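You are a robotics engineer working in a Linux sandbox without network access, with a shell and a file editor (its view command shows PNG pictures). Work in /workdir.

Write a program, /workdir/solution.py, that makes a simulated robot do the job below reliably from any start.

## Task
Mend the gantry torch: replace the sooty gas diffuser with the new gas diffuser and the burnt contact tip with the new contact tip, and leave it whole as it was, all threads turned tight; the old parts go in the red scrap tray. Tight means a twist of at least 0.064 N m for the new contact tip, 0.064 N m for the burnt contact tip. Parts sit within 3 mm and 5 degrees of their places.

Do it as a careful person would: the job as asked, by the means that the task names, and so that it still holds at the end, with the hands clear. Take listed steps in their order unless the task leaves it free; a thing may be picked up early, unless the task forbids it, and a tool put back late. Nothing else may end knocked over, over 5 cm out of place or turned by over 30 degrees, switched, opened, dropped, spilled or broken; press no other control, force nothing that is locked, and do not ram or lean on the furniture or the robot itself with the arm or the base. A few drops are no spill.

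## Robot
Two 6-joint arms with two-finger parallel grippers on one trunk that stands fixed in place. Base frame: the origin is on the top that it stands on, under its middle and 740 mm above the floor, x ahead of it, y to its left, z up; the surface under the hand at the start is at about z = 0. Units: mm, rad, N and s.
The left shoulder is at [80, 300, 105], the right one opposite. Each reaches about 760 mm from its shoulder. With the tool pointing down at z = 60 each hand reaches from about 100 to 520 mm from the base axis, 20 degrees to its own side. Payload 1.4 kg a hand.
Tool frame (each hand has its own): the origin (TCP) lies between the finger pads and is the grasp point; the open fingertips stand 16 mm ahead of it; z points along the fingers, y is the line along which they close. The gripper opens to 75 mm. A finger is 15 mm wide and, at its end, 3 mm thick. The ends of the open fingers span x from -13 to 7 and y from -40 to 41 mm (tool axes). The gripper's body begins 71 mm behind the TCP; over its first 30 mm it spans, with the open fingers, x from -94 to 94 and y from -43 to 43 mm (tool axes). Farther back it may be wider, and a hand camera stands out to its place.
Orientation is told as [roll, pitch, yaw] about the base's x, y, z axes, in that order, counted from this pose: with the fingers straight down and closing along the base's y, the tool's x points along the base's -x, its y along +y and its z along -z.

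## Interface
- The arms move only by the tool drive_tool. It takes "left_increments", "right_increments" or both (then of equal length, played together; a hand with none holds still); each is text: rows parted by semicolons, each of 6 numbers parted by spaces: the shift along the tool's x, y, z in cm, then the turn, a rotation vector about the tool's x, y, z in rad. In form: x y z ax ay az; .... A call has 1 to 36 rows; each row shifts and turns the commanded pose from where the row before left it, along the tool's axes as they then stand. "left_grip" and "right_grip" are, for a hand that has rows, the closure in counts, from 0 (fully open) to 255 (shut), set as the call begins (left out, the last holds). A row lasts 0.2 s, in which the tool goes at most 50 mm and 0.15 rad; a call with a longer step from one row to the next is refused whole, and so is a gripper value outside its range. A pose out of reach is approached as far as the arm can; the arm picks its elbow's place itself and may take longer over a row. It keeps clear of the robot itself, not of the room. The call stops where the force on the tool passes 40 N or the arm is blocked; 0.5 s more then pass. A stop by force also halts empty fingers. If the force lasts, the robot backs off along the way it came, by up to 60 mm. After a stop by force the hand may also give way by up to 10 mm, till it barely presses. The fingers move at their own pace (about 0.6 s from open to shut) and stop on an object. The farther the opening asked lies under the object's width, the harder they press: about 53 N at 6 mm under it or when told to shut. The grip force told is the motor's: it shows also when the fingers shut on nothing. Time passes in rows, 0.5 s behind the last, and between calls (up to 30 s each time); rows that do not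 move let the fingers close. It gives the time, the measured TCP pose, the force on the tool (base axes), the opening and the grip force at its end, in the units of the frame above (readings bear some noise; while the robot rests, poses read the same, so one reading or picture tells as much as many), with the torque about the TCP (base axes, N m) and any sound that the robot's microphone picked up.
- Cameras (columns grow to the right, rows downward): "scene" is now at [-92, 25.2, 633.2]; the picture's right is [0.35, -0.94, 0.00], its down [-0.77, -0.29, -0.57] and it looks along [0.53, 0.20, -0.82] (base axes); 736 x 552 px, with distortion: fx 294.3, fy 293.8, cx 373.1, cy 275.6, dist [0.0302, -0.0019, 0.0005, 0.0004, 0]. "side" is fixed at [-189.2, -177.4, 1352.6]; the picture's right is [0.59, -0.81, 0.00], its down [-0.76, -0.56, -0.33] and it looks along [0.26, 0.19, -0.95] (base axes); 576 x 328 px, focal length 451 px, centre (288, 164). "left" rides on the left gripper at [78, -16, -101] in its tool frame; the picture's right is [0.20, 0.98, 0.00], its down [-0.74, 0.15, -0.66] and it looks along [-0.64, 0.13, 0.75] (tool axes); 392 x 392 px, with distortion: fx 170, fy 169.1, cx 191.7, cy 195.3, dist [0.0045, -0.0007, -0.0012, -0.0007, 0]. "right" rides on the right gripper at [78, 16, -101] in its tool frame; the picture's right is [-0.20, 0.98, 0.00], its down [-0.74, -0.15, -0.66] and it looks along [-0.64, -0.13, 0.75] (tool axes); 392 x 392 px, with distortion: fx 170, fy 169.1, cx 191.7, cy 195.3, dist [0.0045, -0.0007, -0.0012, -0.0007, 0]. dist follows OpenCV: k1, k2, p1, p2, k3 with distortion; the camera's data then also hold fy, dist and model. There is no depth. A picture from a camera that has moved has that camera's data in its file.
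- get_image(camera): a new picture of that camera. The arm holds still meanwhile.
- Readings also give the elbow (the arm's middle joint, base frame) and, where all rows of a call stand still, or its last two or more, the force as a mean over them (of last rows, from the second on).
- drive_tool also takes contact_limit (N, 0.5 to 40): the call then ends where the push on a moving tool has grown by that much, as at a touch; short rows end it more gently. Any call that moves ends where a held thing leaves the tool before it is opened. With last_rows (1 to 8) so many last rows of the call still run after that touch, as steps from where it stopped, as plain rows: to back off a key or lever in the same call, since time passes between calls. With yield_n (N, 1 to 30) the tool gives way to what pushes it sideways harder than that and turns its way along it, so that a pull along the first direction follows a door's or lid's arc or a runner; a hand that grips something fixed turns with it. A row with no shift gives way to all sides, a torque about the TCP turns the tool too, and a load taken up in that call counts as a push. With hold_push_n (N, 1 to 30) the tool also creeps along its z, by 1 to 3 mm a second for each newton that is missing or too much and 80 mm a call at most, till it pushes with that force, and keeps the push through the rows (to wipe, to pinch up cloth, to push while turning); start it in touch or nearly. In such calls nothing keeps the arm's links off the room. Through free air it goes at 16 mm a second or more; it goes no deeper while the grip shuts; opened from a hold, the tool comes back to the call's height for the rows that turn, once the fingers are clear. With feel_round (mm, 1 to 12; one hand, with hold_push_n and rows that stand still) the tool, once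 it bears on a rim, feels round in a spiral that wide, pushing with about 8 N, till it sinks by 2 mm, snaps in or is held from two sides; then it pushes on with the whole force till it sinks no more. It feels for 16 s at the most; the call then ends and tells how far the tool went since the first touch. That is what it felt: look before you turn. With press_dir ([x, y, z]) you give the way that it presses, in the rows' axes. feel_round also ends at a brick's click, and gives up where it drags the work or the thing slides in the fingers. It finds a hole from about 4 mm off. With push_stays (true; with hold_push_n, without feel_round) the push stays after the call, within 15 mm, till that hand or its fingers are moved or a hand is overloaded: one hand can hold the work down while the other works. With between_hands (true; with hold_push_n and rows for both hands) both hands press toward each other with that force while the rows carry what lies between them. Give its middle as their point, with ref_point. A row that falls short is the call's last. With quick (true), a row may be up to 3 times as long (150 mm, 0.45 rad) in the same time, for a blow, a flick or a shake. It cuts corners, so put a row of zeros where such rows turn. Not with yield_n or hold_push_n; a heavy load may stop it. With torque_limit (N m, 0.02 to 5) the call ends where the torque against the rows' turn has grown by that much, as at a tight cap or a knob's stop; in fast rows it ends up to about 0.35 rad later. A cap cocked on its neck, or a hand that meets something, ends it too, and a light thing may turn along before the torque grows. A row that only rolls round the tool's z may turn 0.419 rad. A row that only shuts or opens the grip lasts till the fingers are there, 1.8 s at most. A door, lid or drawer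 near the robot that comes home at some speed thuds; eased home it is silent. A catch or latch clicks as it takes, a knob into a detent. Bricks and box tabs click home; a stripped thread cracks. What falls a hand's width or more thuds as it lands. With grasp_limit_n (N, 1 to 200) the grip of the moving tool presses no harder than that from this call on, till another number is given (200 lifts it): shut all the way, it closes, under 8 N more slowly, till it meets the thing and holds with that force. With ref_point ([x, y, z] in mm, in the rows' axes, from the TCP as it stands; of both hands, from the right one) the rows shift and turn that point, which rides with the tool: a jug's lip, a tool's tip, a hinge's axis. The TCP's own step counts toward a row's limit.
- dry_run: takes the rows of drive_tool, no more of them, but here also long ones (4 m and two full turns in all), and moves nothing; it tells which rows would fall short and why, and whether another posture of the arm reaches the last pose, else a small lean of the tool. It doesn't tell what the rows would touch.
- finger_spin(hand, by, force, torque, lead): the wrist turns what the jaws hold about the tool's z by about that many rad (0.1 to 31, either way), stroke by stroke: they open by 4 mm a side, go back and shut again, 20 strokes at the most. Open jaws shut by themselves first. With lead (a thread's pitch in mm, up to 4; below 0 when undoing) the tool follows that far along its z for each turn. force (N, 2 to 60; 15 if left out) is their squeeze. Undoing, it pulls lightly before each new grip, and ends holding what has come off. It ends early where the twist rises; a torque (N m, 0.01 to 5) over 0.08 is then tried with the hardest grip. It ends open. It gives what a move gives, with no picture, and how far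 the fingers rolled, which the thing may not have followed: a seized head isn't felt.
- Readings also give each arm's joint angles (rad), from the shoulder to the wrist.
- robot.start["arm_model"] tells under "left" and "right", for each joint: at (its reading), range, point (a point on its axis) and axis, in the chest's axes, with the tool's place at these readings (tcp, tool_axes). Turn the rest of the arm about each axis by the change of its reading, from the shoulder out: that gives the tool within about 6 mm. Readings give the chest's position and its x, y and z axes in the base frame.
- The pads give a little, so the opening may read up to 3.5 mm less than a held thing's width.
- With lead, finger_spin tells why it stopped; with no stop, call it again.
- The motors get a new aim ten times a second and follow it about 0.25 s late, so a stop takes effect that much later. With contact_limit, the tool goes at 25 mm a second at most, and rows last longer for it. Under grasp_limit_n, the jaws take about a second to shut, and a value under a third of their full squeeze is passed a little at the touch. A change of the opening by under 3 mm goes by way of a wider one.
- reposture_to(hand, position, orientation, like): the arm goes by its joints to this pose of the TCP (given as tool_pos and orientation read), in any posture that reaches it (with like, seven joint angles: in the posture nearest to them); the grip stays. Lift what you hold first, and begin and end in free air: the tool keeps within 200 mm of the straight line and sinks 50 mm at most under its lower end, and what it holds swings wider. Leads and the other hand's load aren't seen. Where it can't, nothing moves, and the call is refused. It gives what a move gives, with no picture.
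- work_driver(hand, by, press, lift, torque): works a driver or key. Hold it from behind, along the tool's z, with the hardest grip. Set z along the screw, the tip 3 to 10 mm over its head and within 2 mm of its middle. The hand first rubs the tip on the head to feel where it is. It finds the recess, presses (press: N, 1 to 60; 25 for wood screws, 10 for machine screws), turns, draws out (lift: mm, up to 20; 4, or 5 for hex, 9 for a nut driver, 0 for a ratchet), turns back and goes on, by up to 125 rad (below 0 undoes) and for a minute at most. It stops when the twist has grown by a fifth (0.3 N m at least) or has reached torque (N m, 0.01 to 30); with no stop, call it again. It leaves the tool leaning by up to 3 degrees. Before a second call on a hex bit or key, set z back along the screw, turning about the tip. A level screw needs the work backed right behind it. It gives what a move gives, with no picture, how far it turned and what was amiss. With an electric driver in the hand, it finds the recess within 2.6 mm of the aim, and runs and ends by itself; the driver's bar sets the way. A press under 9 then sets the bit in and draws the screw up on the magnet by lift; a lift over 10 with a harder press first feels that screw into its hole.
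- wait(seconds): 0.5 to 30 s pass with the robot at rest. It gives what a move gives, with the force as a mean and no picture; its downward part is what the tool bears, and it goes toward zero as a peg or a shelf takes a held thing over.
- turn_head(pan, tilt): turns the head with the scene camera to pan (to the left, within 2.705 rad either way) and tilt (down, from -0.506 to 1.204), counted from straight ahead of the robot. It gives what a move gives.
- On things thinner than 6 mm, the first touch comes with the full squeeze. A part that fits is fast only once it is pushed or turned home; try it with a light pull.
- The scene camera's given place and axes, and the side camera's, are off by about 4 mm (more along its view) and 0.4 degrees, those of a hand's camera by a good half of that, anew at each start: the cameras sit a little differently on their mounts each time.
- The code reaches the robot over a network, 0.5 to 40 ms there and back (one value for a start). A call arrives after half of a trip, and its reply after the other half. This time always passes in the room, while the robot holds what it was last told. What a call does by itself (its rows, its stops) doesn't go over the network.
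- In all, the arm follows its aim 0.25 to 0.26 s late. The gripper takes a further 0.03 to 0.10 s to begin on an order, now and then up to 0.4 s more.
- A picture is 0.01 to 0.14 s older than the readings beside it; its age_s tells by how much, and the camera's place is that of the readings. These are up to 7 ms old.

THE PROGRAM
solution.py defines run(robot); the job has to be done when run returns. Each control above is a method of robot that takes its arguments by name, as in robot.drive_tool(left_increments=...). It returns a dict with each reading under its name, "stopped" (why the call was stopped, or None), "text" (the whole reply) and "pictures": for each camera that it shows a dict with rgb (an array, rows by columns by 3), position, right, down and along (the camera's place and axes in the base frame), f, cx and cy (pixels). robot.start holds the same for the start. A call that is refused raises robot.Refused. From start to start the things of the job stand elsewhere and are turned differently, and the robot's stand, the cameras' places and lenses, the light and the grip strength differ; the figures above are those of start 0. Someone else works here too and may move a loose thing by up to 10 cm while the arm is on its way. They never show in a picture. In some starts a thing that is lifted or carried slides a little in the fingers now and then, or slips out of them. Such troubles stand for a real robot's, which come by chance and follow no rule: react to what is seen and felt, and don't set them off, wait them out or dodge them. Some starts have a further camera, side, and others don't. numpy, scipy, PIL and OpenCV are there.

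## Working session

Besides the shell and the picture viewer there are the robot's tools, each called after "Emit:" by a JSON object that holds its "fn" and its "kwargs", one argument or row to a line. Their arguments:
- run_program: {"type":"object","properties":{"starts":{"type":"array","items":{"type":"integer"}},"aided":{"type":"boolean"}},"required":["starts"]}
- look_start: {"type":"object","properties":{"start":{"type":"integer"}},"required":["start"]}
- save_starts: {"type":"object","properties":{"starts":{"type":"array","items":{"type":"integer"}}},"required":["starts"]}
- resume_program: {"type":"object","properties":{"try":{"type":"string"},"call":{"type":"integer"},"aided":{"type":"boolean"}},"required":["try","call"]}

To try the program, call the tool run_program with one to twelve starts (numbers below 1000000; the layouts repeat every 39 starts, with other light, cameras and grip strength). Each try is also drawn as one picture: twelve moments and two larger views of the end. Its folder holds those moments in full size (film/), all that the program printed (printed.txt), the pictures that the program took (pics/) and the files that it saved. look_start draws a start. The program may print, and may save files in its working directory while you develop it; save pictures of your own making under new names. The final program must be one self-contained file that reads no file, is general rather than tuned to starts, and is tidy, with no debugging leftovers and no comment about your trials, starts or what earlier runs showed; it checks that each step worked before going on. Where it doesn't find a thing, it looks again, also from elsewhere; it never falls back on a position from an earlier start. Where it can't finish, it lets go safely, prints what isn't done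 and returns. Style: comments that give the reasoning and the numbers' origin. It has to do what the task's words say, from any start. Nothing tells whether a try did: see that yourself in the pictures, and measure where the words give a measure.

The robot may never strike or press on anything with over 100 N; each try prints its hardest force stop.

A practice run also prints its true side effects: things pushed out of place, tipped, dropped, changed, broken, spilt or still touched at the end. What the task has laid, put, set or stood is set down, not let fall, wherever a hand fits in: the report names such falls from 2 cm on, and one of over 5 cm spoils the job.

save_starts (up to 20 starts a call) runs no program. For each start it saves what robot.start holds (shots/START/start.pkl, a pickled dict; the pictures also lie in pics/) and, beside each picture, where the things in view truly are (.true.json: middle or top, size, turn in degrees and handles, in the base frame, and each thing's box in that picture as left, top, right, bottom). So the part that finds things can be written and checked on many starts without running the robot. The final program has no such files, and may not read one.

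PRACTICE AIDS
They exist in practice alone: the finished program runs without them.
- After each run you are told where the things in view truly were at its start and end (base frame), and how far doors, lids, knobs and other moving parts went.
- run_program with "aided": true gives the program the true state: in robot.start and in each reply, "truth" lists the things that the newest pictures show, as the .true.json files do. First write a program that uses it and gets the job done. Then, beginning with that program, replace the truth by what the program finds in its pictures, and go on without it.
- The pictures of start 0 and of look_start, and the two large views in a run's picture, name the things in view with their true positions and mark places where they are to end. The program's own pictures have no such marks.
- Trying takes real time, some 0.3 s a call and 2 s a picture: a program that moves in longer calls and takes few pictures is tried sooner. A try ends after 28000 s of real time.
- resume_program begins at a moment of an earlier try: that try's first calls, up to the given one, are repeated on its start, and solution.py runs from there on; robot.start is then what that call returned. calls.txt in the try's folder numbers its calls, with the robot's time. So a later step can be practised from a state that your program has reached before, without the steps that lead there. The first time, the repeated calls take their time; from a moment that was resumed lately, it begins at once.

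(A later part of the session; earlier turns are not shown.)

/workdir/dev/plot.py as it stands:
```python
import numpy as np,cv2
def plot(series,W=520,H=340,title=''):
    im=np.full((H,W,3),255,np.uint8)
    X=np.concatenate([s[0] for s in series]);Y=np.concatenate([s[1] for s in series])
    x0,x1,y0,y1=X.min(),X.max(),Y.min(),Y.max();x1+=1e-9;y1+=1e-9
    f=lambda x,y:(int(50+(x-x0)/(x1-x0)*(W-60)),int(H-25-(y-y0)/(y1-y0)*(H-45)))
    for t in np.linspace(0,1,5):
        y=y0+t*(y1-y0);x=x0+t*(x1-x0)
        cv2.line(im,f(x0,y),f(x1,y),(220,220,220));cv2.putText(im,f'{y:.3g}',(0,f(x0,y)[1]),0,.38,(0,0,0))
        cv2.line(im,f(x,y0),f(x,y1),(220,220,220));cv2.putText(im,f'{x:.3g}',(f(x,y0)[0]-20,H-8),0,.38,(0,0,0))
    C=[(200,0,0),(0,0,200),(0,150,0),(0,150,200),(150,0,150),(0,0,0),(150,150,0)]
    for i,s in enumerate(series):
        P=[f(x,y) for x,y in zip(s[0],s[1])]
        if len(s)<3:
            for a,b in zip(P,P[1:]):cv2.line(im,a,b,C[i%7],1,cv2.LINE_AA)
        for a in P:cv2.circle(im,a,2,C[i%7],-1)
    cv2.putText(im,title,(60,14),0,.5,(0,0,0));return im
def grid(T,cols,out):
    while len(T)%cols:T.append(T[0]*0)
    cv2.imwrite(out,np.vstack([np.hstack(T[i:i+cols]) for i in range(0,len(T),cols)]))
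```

View /workdir/pics/s2.png

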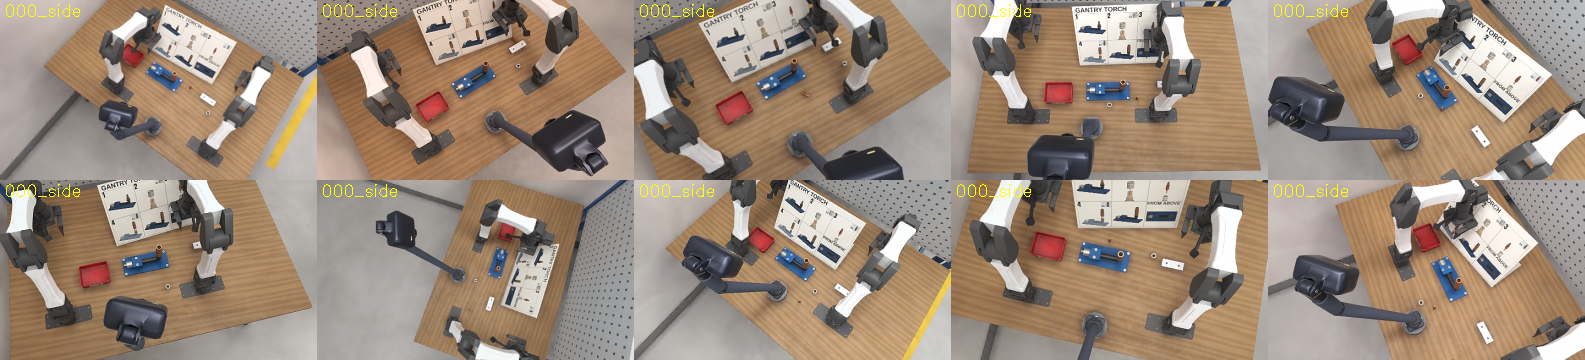

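```bash
cd /workdir; ls; ls dev; cat dev/k_geom.py
```

```text
dev
mont.py
pics
runs
shots
solution.py
start0
tab.py
L6.pkl
L6b.pkl
L7.pkl
__pycache__
ba0.py
ba1.py
ba2.py
ba2g.py
ba3.py
base.py
cam.py
crop.py
fing.py
fit0.py
k_arm.py
k_geom.py
k_test.py
k_vis.py
kin0.py
play.py
plot.py
sheet.py
show.py
vis.py
import copy

import cv2
import numpy as np
from scipy.ndimage import map_coordinates
from scipy.spatial.transform import Rotation

# ---------------------------------------------------------------------------
# Geometry. Poses are 4x4 matrices, lengths mm, angles rad.
# ---------------------------------------------------------------------------

AHEAD, LEFTWARD, UP = np.eye(3)
FLAT = np.array([1.0, 1.0, 0.0])


def norm(v):
    return np.linalg.norm(v, axis=-1)


def unit(v):
    return v / (norm(v)[..., None] + 1e-12)


def dot(a, b):
    return np.sum(a * b, axis=-1)


def turn(vector):
    """The rotation matrix of a rotation vector."""
    return cv2.Rodrigues(np.asarray(vector, float))[0]


def turn_of(matrix):
    return Rotation.from_matrix(matrix).as_rotvec()


def pose(place=(0, 0, 0), rotation=np.eye(3)):
    result = np.eye(4)
    result[:3, :3], result[:3, 3] = rotation, place
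    return result


def inverse(frame):
    return pose(-frame[:3, 3] @ frame[:3, :3], frame[:3, :3].T)


def carry(frame, points):
    """Points given in a frame, as seen from outside it."""
    return np.asarray(points, float) @ frame[:3, :3].T + frame[:3, 3]


def nudge(step):
    """The pose of a step of six numbers: a shift and a rotation vector."""
    return pose(step[:3], turn(step[3:]))


def step_of(frame):
    return np.r_[frame[:3, 3], turn_of(frame[:3, :3])]


def raised(frame, height):
    return pose(UP * height) @ frame


def spun(frame, centre, angle):
    """A frame turned about the vertical through a point."""
    return pose(centre) @ pose(rotation=turn(UP * angle)) @ pose(-np.asarray(centre)) @ frame


def along(place, axis):
    """The pose of a round part from its foot and its axis."""
    swing = np.cross(UP, axis)
    swing = unit(swing) if norm(swing) > 1e-6 else AHEAD
    return pose(place, turn(swing * np.arccos(np.clip(axis[2], -1, 1))))


def blend(start, end, share):
    step = step_of(inverse(start) @ end)
    return start @ nudge(step * share)


def wrapped(angle, period=2 * np.pi):
    return (angle + period / 2) % period - period / 2


FINGERS_DOWN = np.diag([-1.0, 1.0, -1.0])


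def hand_at(place, heading, lean):
    """A tool pose with level jaws whose fingers lean from straight down toward a heading."""
    return pose(place, turn(UP * heading) @ turn(-LEFTWARD * lean) @ FINGERS_DOWN)


def heading_of(hand):
    return np.arctan2(-hand[0, 1], hand[1, 1])


# ---------------------------------------------------------------------------
# The arms' kinematics; lengths from the robot's arm_model. Joints: base yaw,
# shoulder, elbow, wrist pitch, wrist side swing, roll.
# ---------------------------------------------------------------------------

SIDE = {"left": 1, "right": -1}
UPPER_ARM, FOREARM, FOREARM_BEND = 264.0, np.hypot(245, 60), np.arctan2(60, 245)
WRIST_LINK = 74.0
WRIST_TO_TCP = np.array([-44, 0, -166.3])
LINKS = [(0, 0, 0), (20, 0, 0), (0, 0, UPPER_ARM), (245, 0, 60), (0, 0, -WRIST_LINK), (0, 0, 0)]
JOINT_AXES = [UP, LEFTWARD, LEFTWARD, LEFTWARD, AHEAD, UP]
JOINT_ZERO = np.array([0, 0, np.pi / 2, np.pi / 2, 0, 0])


def forward(angles):
    """Tool pose, and a point and the axis of each joint, from the arm's shoulder."""
    place, rotation, points, axes = np.zeros(3), np.eye(3), [], []
    for link, axis, angle in zip(LINKS, JOINT_AXES, angles - JOINT_ZERO):
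        place = place + rotation @ link
        points.append(place)
        axes.append(rotation @ axis)
        rotation = rotation @ turn(axis * angle)
    tool = pose(place + rotation @ WRIST_TO_TCP, rotation @ FINGERS_DOWN)
    return tool, np.array(points), np.array(axes)


def backward(tool):
    """The elbow-up joint angles of a tool pose; None where it is too far."""
    flange = tool[:3, :3] @ FINGERS_DOWN
    wrist = tool[:3, 3] - flange @ WRIST_TO_TCP
    yaw = np.arctan2(wrist[1], wrist[0])
    local = turn(-UP * yaw) @ flange
    pitch = np.arctan2(local[0, 2], local[2, 2])
    out = np.hypot(wrist[0], wrist[1]) - LINKS[1][0] + WRIST_LINK * np.sin(pitch)
    high = wrist[2] + WRIST_LINK * np.cos(pitch)
    cosine = (out**2 + high**2 - UPPER_ARM**2 - FOREARM**2) / (2 * UPPER_ARM * FOREARM)
    if abs(cosine) > 1:
        return None
    bend = np.arccos(cosine)
    shoulder = np.arctan2(out, high) - np.arctan2(FOREARM * np.sin(bend), UPPER_ARM + FOREARM * cosine)
    elbow = bend + FOREARM_BEND
    return np.array([yaw, shoulder, elbow, pitch + np.pi - shoulder - elbow,
                     -np.arcsin(local[1, 2]), np.arctan2(local[1, 0], local[1, 1])])


def weight_torques(angles):
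    """Roughly what the arm's weight puts on each joint (N m). Only its course matters:
    how far it bends each joint is measured."""
    tool, points, axes = forward(angles)
    centres = [(points[1] + points[2]) / 2, (points[2] + points[3]) / 2,
               (points[3] + points[4]) / 2, points[4], points[4] + 70 * tool[:3, 2]]
    masses = np.array([1.5, 1.0, 0.45, 0.4, 0.7])
    borne = masses * (np.arange(6)[:, None] <= np.arange(1, 6))
    moments = borne @ centres - borne.sum(1)[:, None] * points
    return dot(np.cross(moments, -9.81e-3 * UP), axes)
```

```bash
cd /workdir; cat dev/k_vis.py
```

```text
from k_geom import *

# ---------------------------------------------------------------------------
# Pictures, and fitting a known outline to their edges
# ---------------------------------------------------------------------------


def given_pose(picture):
    """The camera's pose as the robot tells it; its rounded axes are made square again."""
    u, _, v = np.linalg.svd(np.array([picture["right"], picture["down"], picture["along"]], float).T)
    return pose(picture["position"], u @ v)


class View:
    """A picture with its lens and the best known pose of its camera."""

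    def __init__(self, picture, frame):
        self.rgb = picture["rgb"].astype(np.float32)
        self.focal = np.array([picture["f"], picture.get("fy", picture["f"])], float)
        self.centre = np.array([picture["cx"], picture["cy"]]) - 0.5  # to pixel middles
        self.dist = np.array(picture.get("dist", np.zeros(5)), float)
        self.frame = frame

    @property
    def eye(self):
        return self.frame[:3, 3]

    def project(self, points, thing=np.eye(4)):
        """Pixels of points that are given in the frame `thing`."""
        local = carry(inverse(self.frame) @ thing, points)
        depth = np.maximum(local[..., 2], 1.0)
        x, y = np.clip(local[..., 0] / depth, -3, 3), np.clip(local[..., 1] / depth, -3, 3)
        k1, k2, p1, p2, k3 = self.dist
        r2 = x * x + y * y
        gain = 1 + k1 * r2 + k2 * r2**2 + k3 * r2**3
        return self.centre + self.focal * np.stack(
            [x * gain + 2 * p1 * x * y + p2 * (r2 + 2 * x * x),
             y * gain + p1 * (r2 + 2 * y * y) + 2 * p2 * x * y], -1)

    def ray(self, pixels):
        pixels = np.asarray(pixels, float)
        lens = np.array([[self.focal[0], 0, self.centre[0]], [0, self.focal[1], self.centre[1]], [0, 0, 1]])
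        flat = cv2.undistortPoints(pixels.reshape(-1, 1, 2), lens, self.dist).reshape(pixels.shape)
        return np.concatenate([flat, np.ones(pixels.shape[:-1] + (1,))], -1) @ self.frame[:3, :3].T

    def on_level(self, pixels, height):
        ray = self.ray(pixels)
        return self.eye + ray * ((height - self.eye[2]) / ray[..., 2])[..., None]

    def inside(self, pixels, border=3):
        return ((pixels > border) & (pixels < np.array(self.rgb.shape[1::-1]) - 1 - border)).all(-1)

    def colour(self, pixels):
        where = [pixels[..., 1], pixels[..., 0]]
        return np.stack([map_coordinates(self.rgb[..., i], where, order=1, mode="nearest")
                         for i in range(3)], -1)

    def edges(self, outline, thing, reach, weights=None):
        """Searches across an outline, `reach` pixels each way, for the colour step.

        An outline is points, its tangents there and the outward directions. With weights,
        only a rise of that colour mix toward the outside counts. Gives the edges' pixels,
        their normals, their strength and the colours within and without.
        """
        points, tangents, outward = outline
        pixels = self.project(points, thing)
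        normals = unit((self.project(points + 0.1 * tangents, thing) - pixels)[:, ::-1] * [1, -1])
        normals *= np.sign(dot(normals, self.project(points + 0.1 * outward, thing) - pixels))[:, None]
        offsets = np.arange(-reach - 1, reach + 1.01, 0.25)
        colours = self.colour(pixels[:, None] + offsets[:, None] * normals[:, None])
        steps, offsets = colours[:, 8:] - colours[:, :-8], offsets[4:-4]
        steps = norm(steps) if weights is None else steps @ weights
        best = np.argmax(steps * np.exp(-0.5 * (offsets / reach) ** 2), 1)
        strength = steps[np.arange(len(points)), best]
        crest = np.maximum(steps - strength[:, None] / 2, 0) * (abs(offsets - offsets[best, None]) < 1.6)
        shift = crest @ offsets / (crest.sum(1) + 1e-9)
        found = pixels + shift[:, None] * normals
        strength = strength * (self.inside(found) & (abs(shift) < reach - 0.3))
        return found, normals, strength, self.colour(found - 2 * normals), self.colour(found + 2 * normals)


EDGE_NOISE = 0.4  # px; thrice an edge's own scatter, since neighbouring edges err alike


def match(view, find_edges, thing, doubt, reaches, step=np.zeros(6)):
    """Fits the pose of a thing to the picture's edges, searching ever closer.

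    `doubt` is the covariance of a step in the thing's own frame. find_edges(thing, reach)
    gives model points, their edge pixels and normals. Returns the step, its covariance
    and the number of edges that agree with the result.
    """
    prior = np.linalg.inv(doubt)
    for reach in reaches:
        points, found, normals = find_edges(thing @ nudge(step), reach)
        scale = max(EDGE_NOISE, (reach - 2) / 3)
        for _ in range(4):
            frame = thing @ nudge(step)
            pixels = view.project(points, frame)
            misses = dot(pixels - found, normals)
            slopes = np.stack([dot(view.project(points + 0.01 * axis, frame) - pixels, normals) / 0.01
                               for axis in np.eye(3)], -1)
            slopes = np.c_[slopes @ turn(step[3:]).T, np.cross(points, slopes)]
            weighted = slopes.T / (1 + (misses / scale) ** 2) ** 1.5 / scale**2
            information = weighted @ slopes + prior
            step = step - np.linalg.solve(information, weighted @ misses + prior @ step)
    return step, np.linalg.inv(information), int(np.sum(abs(misses) < 0.7))


def joined(parts):
    return [np.concatenate(column) for column in zip(*parts)]


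def chosen(columns, which):
    return [column[which] for column in columns]


def segment(start, end, count, outward):
    start, end = np.asarray(start, float), np.asarray(end, float)
    points = start + (np.arange(count)[:, None] + 0.5) / count * (end - start)
    return points, np.tile(unit(end - start), (count, 1)), np.tile(outward, (count, 1))


def circle(centre, radius, count=12):
    angles = np.arange(count) * 2 * np.pi / count
    outward = np.c_[np.cos(angles), np.sin(angles), np.zeros(count)]
    return np.asarray(centre) + radius * outward, np.cross(UP, outward), outward


def silhouette(profile, eye, spacing=1.5):
    """The outline of a solid turned about z, from its (height, radius) profile."""
    profile = np.array([(profile[0][0], 0), *profile, (profile[-1][0], 0)], float)
    runs = np.diff(profile, axis=0)
    faces = unit(np.c_[-runs[:, 1], runs[:, 0]])
    bearing, parts = np.arctan2(eye[1], eye[0]), []
    for (z, r), (dz, dr), (nz, nr) in zip(profile, runs, faces):
        cosine = (nr * r + nz * (z - eye[2])) / (nr * np.hypot(*eye[:2]) + 1e-9)
        if dz > 0.4 and abs(cosine) < 1:
            for angle in bearing + np.arccos(cosine), bearing - np.arccos(cosine):
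                out = np.array([np.cos(angle), np.sin(angle), 0])
                parts.append(segment(z * UP + r * out, (z + dz) * UP + (r + dr) * out,
                                     int(np.ceil(dz / spacing)), nr * out + nz * UP))
    for k in range(1, len(profile) - 1):
        if runs[k - 1, 0] * runs[k, 1] < runs[k - 1, 1] * runs[k, 0]:  # a convex rim
            z, r = profile[k]
            points, tangents, out = circle(z * UP, r, max(12, int(2 * np.pi * r / spacing)))
            below, above = [nr * out + nz * UP for nz, nr in faces[k - 1:k + 1]]
            grazed = dot(below, eye - points) * dot(above, eye - points) < 0
            parts.append(chosen((points, tangents, below + above), grazed))
    points, tangents, outward = joined(parts)
    sight = unit(eye - points)
    return points, tangents, unit(outward - sight * dot(outward, sight)[:, None])


def in_turned(profile, points, margin=0.0):
    heights, radii = np.array(profile, float).T
    radius = np.interp(points[..., 2], heights, radii + margin, left=-1, right=-1)
    return np.hypot(points[..., 0], points[..., 1]) < radius


def hidden(points, eye, solid, start=3.0):
    """Whether the lines of sight to points pass through a solid."""
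    lengths = norm(eye - points)[:, None]
    runs = np.minimum(np.arange(start, 220, 1.5), np.maximum(lengths - 30, start))
    return solid(points[:, None] + runs[..., None] * unit(eye - points)[:, None]).any(1)


# ---------------------------------------------------------------------------
# The fingers, as the hand cameras show them (tool frame)
# ---------------------------------------------------------------------------

FULL_OPENING = 75.0
# Corners of a finger's outline: x, distance out from the pad's face, z.
FINGER_OUTLINE = np.array([(-37.3, 0.3, -26), (-21.3, 0.3, -3), (-5.5, 0, 14.8), (5, 0.2, 15.3),
                           (6.1, 2.4, 14.9), (6.1, 4.3, 5), (5.8, 6.2, -5), (6.6, 7.8, -15), (6, 12.9, -25)])
RED_RISE = np.array([1.0, 0, 0])


def in_hand(points, opening, margin=1.5):
    """Whether points lie in the fingers or the gripper's body."""
    x, y, z = np.moveaxis(points, -1, 0)
    out = abs(y) - opening / 2
    back = np.interp(z, [-55, -15, 15], [38, 8, 2.5])
    finger = ((z < 15.3 + margin) & (x < 6.5 + margin) & (x > -6 - 0.85 * (15 - z) - margin)
              & (out > -margin) & (out < back + margin))
    return finger | (z < -50) & (x < 0) & (abs(y) < 75)


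def finger_edges(view, tool, reach):
    eye, parts = carry(inverse(tool), view.eye), []
    for side in 1, -1:
        corners = (FINGER_OUTLINE + LEFTWARD * FULL_OPENING / 2) * [1, side, 1]
        for start, end, count in zip(corners, corners[1:], (8, 8, 4, 2, 5, 5, 5, 5)):
            parts.append(segment(start, end, count, side * unit(np.cross(end - start, start - eye))))
    outline = joined(parts)
    found, normals, strength, _, _ = view.edges(outline, tool, reach, RED_RISE)
    return chosen((outline[0], found, normals), strength > 25)


# ---------------------------------------------------------------------------
# The torch. The world frame has its origin on the table under the torch's
# upright axis; its x and y run along the edges of the blue plate. Sizes are
# measured in the hand cameras' pictures.
# ---------------------------------------------------------------------------

PLATE_CORNERS = np.array([(45, -40), (45, 170), (-45, 170), (-45, -40)], float)
PLATE_TOP = 8.0
WASHERS = ([(x, y, 9.95, 5.57) for x in (36, -36) for y in (-31, 161)]
           + [(x, 102.2, 44.1, 6.1) for x in (16, -16)])


def is_blue(colours):
    return colours[..., 2] > 1.25 * colours[..., 0] + 6


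def in_torch(points, top):
    """Whether points lie in the upright stack, the level neck or its clamp."""
    x, y, z = np.moveaxis(points, -1, 0)
    return ((np.hypot(x, y) < 15) & (z > 14) & (z < top)
            | (np.hypot(x, z - 27) < np.where(y > 122, 17, 13)) & (y > 0) & (y < 165)
            | (abs(x) < 25) & (y > 79) & (y < 125) & (z < 42.5))


def plate_outline(eye):
    parts = []
    for start, end in zip(PLATE_CORNERS, np.roll(PLATE_CORNERS, -1, 0)):
        outward = np.cross(np.r_[unit(end - start), 0], UP)
        # On the near side the blue ends low on the flank, on the far side at the top edge.
        height = 2.0 if (eye[:2] - start) @ outward[:2] > 0 else PLATE_TOP
        inset = 0.01 * (end - start)
        parts.append(segment([*start + inset, height], [*end - inset, height],
                             int(norm(end - start) / 4), outward))
    for *centre, radius in WASHERS:
        points, tangents, outward = circle(centre, radius)
        parts.append((points, tangents, -outward))
    return joined(parts)


def plate_edges(view, torch, reach, solid):
    eye = carry(inverse(torch), view.eye)
    outline = plate_outline(eye)
    found, normals, strength, within, without = view.edges(outline, torch, reach, RED_RISE)
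    good = (is_blue(within) & (strength > 20) & (without[:, 0] > 0.8 * without[:, 2])
            & ~hidden(outline[0], eye, solid))
    return chosen((outline[0], found, normals), good)


def turned_edges(view, thing, reach, profile, solid, lowest=-1.0):
    """Edges along the silhouette of a round part, but for what `solid` (world frame) hides."""
    eye = carry(inverse(thing), view.eye)
    outline = silhouette(profile, eye)
    beside = outline[0] + 0.7 * outline[2]
    seen = ((outline[0][:, 2] > lowest) & ~hidden(beside, eye, lambda p: in_turned(profile, p), 0)
            & ~hidden(carry(thing, beside), view.eye, solid, 0))
    if not seen.any():
        return np.zeros((0, 3)), np.zeros((0, 2)), np.zeros((0, 2))
    outline = chosen(outline, seen)
    found, normals, strength, _, _ = view.edges(outline, thing, reach)
    return chosen((outline[0], found, normals), strength > 18)


def blue_patch(view):
    """The pixels of the largest blue patch that could be the plate, or None.

    The leaflet's drawings of it are smaller, the bench's blue frame is off the table."""
    blue = (view.rgb[..., 2] > 1.4 * view.rgb[..., 0] + 10) & (view.rgb[..., 2] > 45)
    blue = cv2.morphologyEx(blue.astype(np.uint8), cv2.MORPH_OPEN, np.ones((2, 2)))
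    count, labels, stats, middles = cv2.connectedComponentsWithStats(blue)
    for label in 1 + np.argsort(-stats[1:, cv2.CC_STAT_AREA])[:8]:
        place = view.on_level(middles[label], PLATE_TOP)
        if stats[label, cv2.CC_STAT_AREA] > 600 and view.ray(middles[label])[2] < 0 and norm(place - 65 * LEFTWARD) < 200:
            return np.argwhere(labels == label)[:, ::-1].astype(np.int32)
    return None


def rough_torch(view, doubt):
    """Where the torch seems to stand in a view that may be ten degrees off: the plate's
    border is drawn to the convex hull of the blue patch."""
    patch = blue_patch(view)
    if patch is None:
        return None
    hull = copy.copy(view)
    hull.rgb = cv2.fillConvexPoly(np.full_like(view.rgb, 255), cv2.convexHull(patch), (0, 0, 0))
    border = chosen(plate_outline(view.eye), slice(-12 * len(WASHERS)))
    swing = np.cross(unit(np.array([0, 55, PLATE_TOP]) - view.eye), unit(view.ray(patch.mean(0))))
    start = step_of(pose(view.eye) @ pose(rotation=turn(swing)) @ pose(-view.eye))

    def edges(torch, reach):
        found, normals, strength, _, _ = hull.edges(border, torch, reach, RED_RISE)
        return chosen((border[0], found, normals), strength > 50)

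    return match(view, edges, np.eye(4), doubt, (40, 25, 15, 8), start)[0]
```

```bash
cd /workdir; cat dev/k_arm.py; cat dev/k_test.py; cat dev/show.py; cat dev/cam.py
```

```text
from k_vis import *

# ---------------------------------------------------------------------------
# An arm: where it truly is, and how to bring it somewhere
# ---------------------------------------------------------------------------

# How far the command must lead each joint before friction lets it move (rad), and the
# share of that lead which only winds up the gear; both from stepping single joints.
FRICTION_LEAD = np.array([12, 21, 19, 19.5, 20, 17]) * 1e-3
WIND_UP = np.array([0.34, 0.08, 0.03, 0.04, 0.12, 0.07])

# The errors that the hand camera measures against the torch: the joints' zeros, their
# bending under the arm's weight, a small rest that changes with the posture, and the
# shift and turn of the arm's foot and of the camera's mount.
ZEROS, BENDING, REST, FOOT, MOUNT = (slice(i, i + 6) for i in range(0, 30, 6))
USUAL_ERRORS = np.r_[np.array([0, 0, 0, 0, 0, 0, 0, 1.5, 0, 9, 18, 0]) * 1e-3, np.zeros(18)]
REST_SPREAD = 0.9e-3
ERROR_SPREAD = np.r_[[0.045] * 6, np.array([0.01, 2, 3, 8, 8, 0.01]) * 1e-3, [REST_SPREAD] * 6,
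                     20, 10, 8, 0.015, 0.02, 0.015, [2.5] * 3, [0.004] * 3]


class Arm:
    def __init__(self, robot, name, base):
        """`base` is the robot's base frame in the world frame."""
        self.robot, self.name = robot, name
        self.shoulder_in_base = pose((60, 300 * SIDE[name], 105))
        self.shoulder = base @ self.shoulder_in_base
        self.errors, self.doubt = USUAL_ERRORS.copy(), np.diag(ERROR_SPREAD**2)
        self.reply = robot.start
        self.command = self.link = backward(self.tool_reading())
        self.mount = (inverse(self.shoulder_in_base @ self.tool_reading())
                      @ given_pose(robot.start["pictures"][name]))
        self.lead, self.rest_lead = FRICTION_LEAD.copy(), np.zeros(6)
        self.in_step = False

    # -- readings and the error model

    def tool_reading(self):
        rotation = Rotation.from_euler("xyz", self.reply[self.name + "_orientation"]).as_matrix()
        return inverse(self.shoulder_in_base) @ pose(self.reply[self.name + "_tool_pos"], rotation @ FINGERS_DOWN)

    @property
    def opening(self):
        return self.reply[self.name + "_grip_width"]

    def take(self, reply):
        """Notes a reply's readings. What was known of a joint's rest error fades as it turns."""
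        self.reply = reply
        a = reply[self.name + "_joint angles"]
        side = SIDE[self.name]
        told = np.array([-side * a[0], a[1], a[3], a[4], side * (a[5] - np.pi / 2), side * a[6]])
        motors = (backward(self.tool_reading()) + told) / 2  # two readings with noise of their own
        link = motors - WIND_UP * (self.command - motors)
        kept = np.ones(len(self.errors))
        kept[REST] = 0.85 * np.exp(-abs(link - self.link) / 0.2)
        self.errors *= kept
        self.doubt = self.doubt * np.outer(kept, kept) + np.diag((1 - kept**2) * REST_SPREAD**2)
        self.link = link

    def offsets(self, link):
        return self.errors[ZEROS] + self.errors[REST] + self.errors[BENDING] * weight_torques(link)

    def foot(self):
        return self.shoulder @ nudge(self.errors[FOOT])

    def chain(self, link):
        """The true tool pose, joint points and joint axes at these link angles."""
        tool, points, axes = forward(link + self.offsets(link))
        foot = self.foot()
        return foot @ tool, carry(foot, points), axes @ foot[:3, :3].T

    @property
    def hand(self):
        return self.chain(self.link)[0]

    def camera_on(self, hand):
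        return hand @ self.mount @ nudge(self.errors[MOUNT])

    def angles_for(self, hand):
        true = backward(inverse(self.foot()) @ hand)
        return None if true is None else true - self.offsets(true - self.offsets(true))

    def camera_slopes(self):
        """The camera's step (shift of the world's origin, turn) for each of the errors."""
        hand, points, axes = self.chain(self.link)
        joints = np.c_[np.cross(points, axes), axes].T

        def own_steps(frame):
            rotation = frame[:3, :3]
            return np.block([[rotation, np.cross(frame[:3, 3], rotation.T).T], [np.zeros((3, 3)), rotation]])

        return np.hstack([joints, joints * weight_torques(self.link), joints,
                          own_steps(self.foot()), own_steps(self.camera_on(hand))])

    def learn(self, frame, covariance):
        """Kalman update of the errors from a camera pose that was fitted with their doubt as
        its prior; `covariance` is the doubt that this fit left."""
        slopes = self.camera_slopes()
        before = slopes @ self.doubt @ slopes.T
        gain = self.doubt @ slopes.T @ np.linalg.inv(before)
        for _ in range(3):
            self.errors += gain @ step_of(frame @ inverse(self.camera_on(self.hand)))
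        self.doubt -= gain @ (before - covariance) @ gain.T

    def picture(self):
        picture = self.robot.get_image(camera=self.name)["pictures"][self.name]
        return View(picture, self.camera_on(self.hand))

    def find_fingers(self, view):
        """Measures the camera's mount on the open fingers in its picture."""
        camera = self.mount @ nudge(self.errors[MOUNT])
        frame, view.frame = view.frame, camera
        # The fit moves the fingers in the camera's frame: the mount's step, reversed.
        def edges(moved, reach):
            points, found, normals = finger_edges(view, moved @ inverse(camera), reach)
            return carry(inverse(camera), points), found, normals

        before = self.doubt[MOUNT, MOUNT]
        step, covariance, count = match(view, edges, camera, before, (8, 6, 4, 3, 2.5))
        view.frame = frame
        if count < 50:
            return False
        gain = self.doubt[:, MOUNT] @ np.linalg.inv(before)
        self.errors -= gain @ step
        self.doubt -= gain @ (before - covariance) @ gain.T
        view.frame = self.camera_on(self.hand)
        return True

    # -- moving

    def send(self, commands, closure=None, **options):
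        """Plays joint commands as rows of drive_tool. False where the call ended early."""
        rows, last = [], self.command
        for command in commands:
            step = step_of(inverse(forward(last)[0]) @ forward(command)[0])
            count = int(max(norm(step[:3]) / 40, norm(step[3:]) / 0.13)) + 1  # a row's limits
            rows += [last + (command - last) * (i + 1) / count for i in range(count)]
            last = command
        if closure is not None:
            options[self.name + "_grip"] = int(closure)
        for first in range(0, len(rows), 36):
            tools = [forward(angles)[0] for angles in [self.command] + rows[first:first + 36]]
            steps = [step_of(inverse(a) @ b) * [0.1, 0.1, 0.1, 1, 1, 1] for a, b in zip(tools, tools[1:])]
            options[self.name + "_increments"] = "; ".join(" ".join(f"{v:.6f}" for v in s) for s in steps)
            reply = self.robot.drive_tool(**options)
            self.command = rows[first:first + 36][-1]
            if reply["stopped"] or "out of reach" in reply["text"]:
                self.lose_step(reply)
                return False
            self.take(reply)
        return True

    def lose_step(self, reply):
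        """After a call that ended early the robot holds about where it is."""
        self.reply = reply
        self.command = backward(self.tool_reading())
        self.take(reply)
        self.in_step = False

    def get_in_step(self):
        """Rows only shift the command; this sets it outright. For free air."""
        tool = self.shoulder_in_base @ forward(self.link)[0]
        reply = self.robot.reposture_to(
            hand=self.name, position=list(tool[:3, 3]),
            orientation=list(Rotation.from_matrix(tool[:3, :3] @ FINGERS_DOWN).as_euler("xyz")))
        self.command = self.link
        self.take(reply)
        self.in_step = True

    def follow(self, path, free=True, **options):
        """Leads the joints along link angles, each by its friction's lead, and then lets the
        command fall back so that friction holds them. Free moves refine the leads."""
        path = np.array([self.link, *path])
        ways = np.sign(np.diff(path, axis=0)) * (np.ptp(path, axis=0) > 1.5e-3)
        commands = [path[0] + self.rest_lead + 0.8 * ways[0] * self.lead]
        commands += list(path[1:] + self.rest_lead + ways * self.lead)
        commands += [commands[-1]] * 2 + [path[-1] + self.rest_lead]
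        if not self.send(commands, **options):
            return False
        if free:
            tail = np.array([np.argmax(np.r_[way[::-1] != way[-1], True]) for way in ways.T])
            travel = abs(path[-1] - path[len(path) - 1 - tail, np.arange(6)])
            short = np.clip(path[-1] - self.link, -0.012, 0.012) * (ways[-1] != 0)
            self.rest_lead += 0.3 * short * np.where(travel > 0.012, 1, 0.5)
            self.lead = np.clip(self.lead + 0.12 * short * ways[-1], 0.7 * FRICTION_LEAD, 1.4 * FRICTION_LEAD)
        return True

    def line(self, start, end, stride=25.0):
        """Link angles along the straight line between hand poses, `stride` mm to a row."""
        step = step_of(inverse(start) @ end)
        count = int(max(norm(step[:3]), 250 * norm(step[3:])) / stride) + 1
        return [self.angles_for(start @ nudge(step * (i + 1) / count)) for i in range(count)]

    def move(self, *hands, stride=25.0, **options):
        stops = [self.hand, *hands]
        path = [angles for a, b in zip(stops, stops[1:]) for angles in self.line(a, b, stride)]
        return self.follow(path, **options)

    def settle(self, hand, within=0.6, point=(0, 0, 0), height=1.5, tries=8):
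        """Brings a point of the tool to where it lies in this hand pose.

        A joint slips by some mrad at random, which is a millimetre or more for the big ones.
        So once the height is right, only the wrist with its short levers trims.
        """
        goal = carry(hand, point)
        for _ in range(tries):
            now, points, axes = self.chain(self.link)
            miss = goal - carry(now, point)
            askew = turn_of(hand[:3, :3] @ now[:3, :3].T)
            coarse = abs(miss[2]) > height or norm(miss[:2]) > 4 or norm(askew[:2]) > 0.03
            if not coarse and norm(miss[:2]) < within:
                break
            if coarse:
                change = self.angles_for(hand) - self.link
                change *= abs(change) > 0.003
            else:
                levers = np.cross(axes, carry(now, point) - points)[3:, :2].T
                ease = np.diag([1.0, 1.0, 9.0])
                change = np.r_[0, 0, 0, ease @ levers.T @ np.linalg.solve(levers @ ease @ levers.T + 100 * np.eye(2), miss[:2])]
            if not self.follow([self.link + change]):
                break
        return goal - carry(self.hand, point)

    def jaws(self, opening, force=200):
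        """Sets the opening; shutting on a thing, the jaws press with `force` at most."""
        closure = np.clip(round(255 * (1 - opening / FULL_OPENING)), 0, 255)
        self.send([self.command] * (3 if force == 200 else 7), closure, grasp_limit_n=force)
        return self.opening
from k_arm import *
import pickle,time
np.set_printoptions(precision=2,suppress=True,linewidth=170)
NOZ=[(65,13.75),(122,13.75),(141,10.5)]
def sight_torch(arm,view,top=141,profile=None,first=False):
    S=arm.camera_slopes();doubt=S@arm.doubt@S.T;hand=inverse(arm.hand);op=arm.opening
    def edges(torch,reach):
        H=hand@torch
        solid=lambda p:in_torch(p,top)|in_hand(carry(H,p),op)
        E=[plate_edges(view,torch,reach,solid)]
        if profile is not None and reach<5: E.append(turned_edges(view,torch,reach,profile,lambda p:in_hand(carry(hand,p),op),profile[0][0]+2))
        return joined(E)
    sp=np.sqrt(np.trace(doubt[:3,:3]))
    s0=rough_torch(view,doubt) if sp>6 else np.zeros(6)
    if s0 is None: return 0,
    step,cov,n=match(view,edges,np.eye(4),doubt,(8,6,4,3,2.5) if sp>2.5 else (4,3,2.5),s0);torch=nudge(step)
    old=arm.hand
    if n>=(100 if sp>6 else 40):
        view.frame=inverse(torch)@view.frame;arm.learn(view.frame,cov)
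    return n,step_of(arm.hand@inverse(old))[3:]*1e3,arm.hand[:3,3]-old[:3,3],np.sqrt(np.diag(cov))[:3]
class Rec:
    """records pictures with the believed poses"""
    def __init__(s): s.L=[]
    def add(s,tag,arm,view,**kw):
        s.L.append(dict(tag=tag,h=arm.name,rgb=view.rgb.astype(np.uint8),focal=view.focal,centre=view.centre,dist=view.dist,frame=view.frame.copy(),hand=arm.hand,opening=arm.opening,link=arm.link.copy(),**kw))
    def save(s): pickle.dump(s.L,open('rec.pkl','wb'))
def unrec(l):
    v=View.__new__(View);v.rgb=l['rgb'].astype(np.float32);v.focal,v.centre,v.dist,v.frame=l['focal'],l['centre'],l['dist'],l['frame'].copy();return v
def truths(r): return {t['name']:t for t in r['truth']}
def save_arm(a,**kw): pickle.dump({k:v for k,v in a.__dict__.items() if k not in('robot','reply')}|kw,open('arm.pkl','wb'))
def load_arm(robot,run):
    a=Arm.__new__(Arm);a.__dict__.update(pickle.load(open(f'/workdir/runs/{run}/arm.pkl','rb')));a.robot=robot;a.reply=robot.start;return a
def heard(a): return [l for l in a.reply['text'].split('\n') if 'heard' in l or 'stop' in l]
def tr(a,name,cam='scene'):
    t=truths(a.robot.get_image(camera=cam)).get(name);return t and (t['centre'],t['yaw'],t['tilt'])
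GP=np.array([-1,0,8.])
def G(h,z=114,lean=.28,xy=(0,0)): return hand_at((*xy,z),np.radians(h),lean)@pose(-GP)
def looker(a,rec,name,top=139):
    def look(tag,show=True,fit=True,**kw):
        g=a.robot.get_image(camera=a.name);v=View(g['pictures'][a.name],a.camera_on(a.hand));r=sight_torch(a,v,top,**kw) if fit else [0];t=truths(g).get(name);rec.add(tag,a,v,truth=truths(g))
        if show:print(tag,r[0],carry(a.hand,GP).round(1),'h',round(np.degrees(heading_of(a.hand))),a.opening,a.reply[a.name+'_ft_force'],a.reply[a.name+'_ft_torque'][2],t and (*[int(x) for x in t['centre']],t['yaw'],t['tilt']),*heard(a))
        return t
    return look
from k_test import *
from plot import grid
def draw(v,sets=(),sc=2,box=None,gamma=1,tag=''):
    x,y,w,h=box or (0,0,v.rgb.shape[1],v.rgb.shape[0]);x=int(np.clip(x,0,v.rgb.shape[1]-w));y=int(np.clip(y,0,v.rgb.shape[0]-h))
    im=cv2.resize((255*(v.rgb[y:y+h,x:x+w,::-1]/255)**gamma).astype(np.uint8),None,fx=sc,fy=sc,interpolation=cv2.INTER_CUBIC)
    for U,c in zip(sets,[(0,255,0),(255,0,255),(0,255,255),(255,255,0),(0,0,255)]*9):
        for u in np.reshape(U,(-1,2)): cv2.circle(im,tuple(((u-[x,y]+.5)*sc*8).astype(int).tolist()),6,c,-1,cv2.LINE_AA,3)
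    cv2.putText(im,str(tag),(3,14),0,.5,(0,255,255));return im
def around(v,p,w,h=None):
    h=h or w;u=v.project(np.array(p,float));return (u[0]-w/2,u[1]-h/2,w,h)
def load(run): return pickle.load(open(f'/workdir/runs/{run}/rec.pkl','rb'))
def out(T,cols): grid(T,cols,'/workdir/pics/s.png')
from base import *
import cv2,json,glob
def camR(c):
    M=np.array([c['right'],c['down'],c['along']],float).T
    u,_,v=np.linalg.svd(M);return u@v
def proj(c,P,pos=None,R=None):
    pos=c['position'] if pos is None else pos;R=camR(c) if R is None else R
    d=(np.asarray(P,float)-pos)@R;x=d[...,0]/d[...,2];y=d[...,1]/d[...,2]
    k1,k2,p1,p2,k3=c.get('dist',np.zeros(5));r=x*x+y*y;g=1+k1*r+k2*r*r+k3*r**3
    return np.stack([c['cx']+c['f']*(x*g+2*p1*x*y+p2*(r+2*x*x)),c['cy']+c.get('fy',c['f'])*(y*g+p1*(r+2*y*y)+2*p2*x*y)],-1)
def start(s): return pickle.load(open(f'/workdir/shots/{s}/start.pkl','rb'))
def truth(s):
    th={}
    for f in glob.glob(f'/workdir/shots/{s}/pics/*.true.json'):
        for t in json.load(open(f))['things']: th[t['name']]=t
    return th
```

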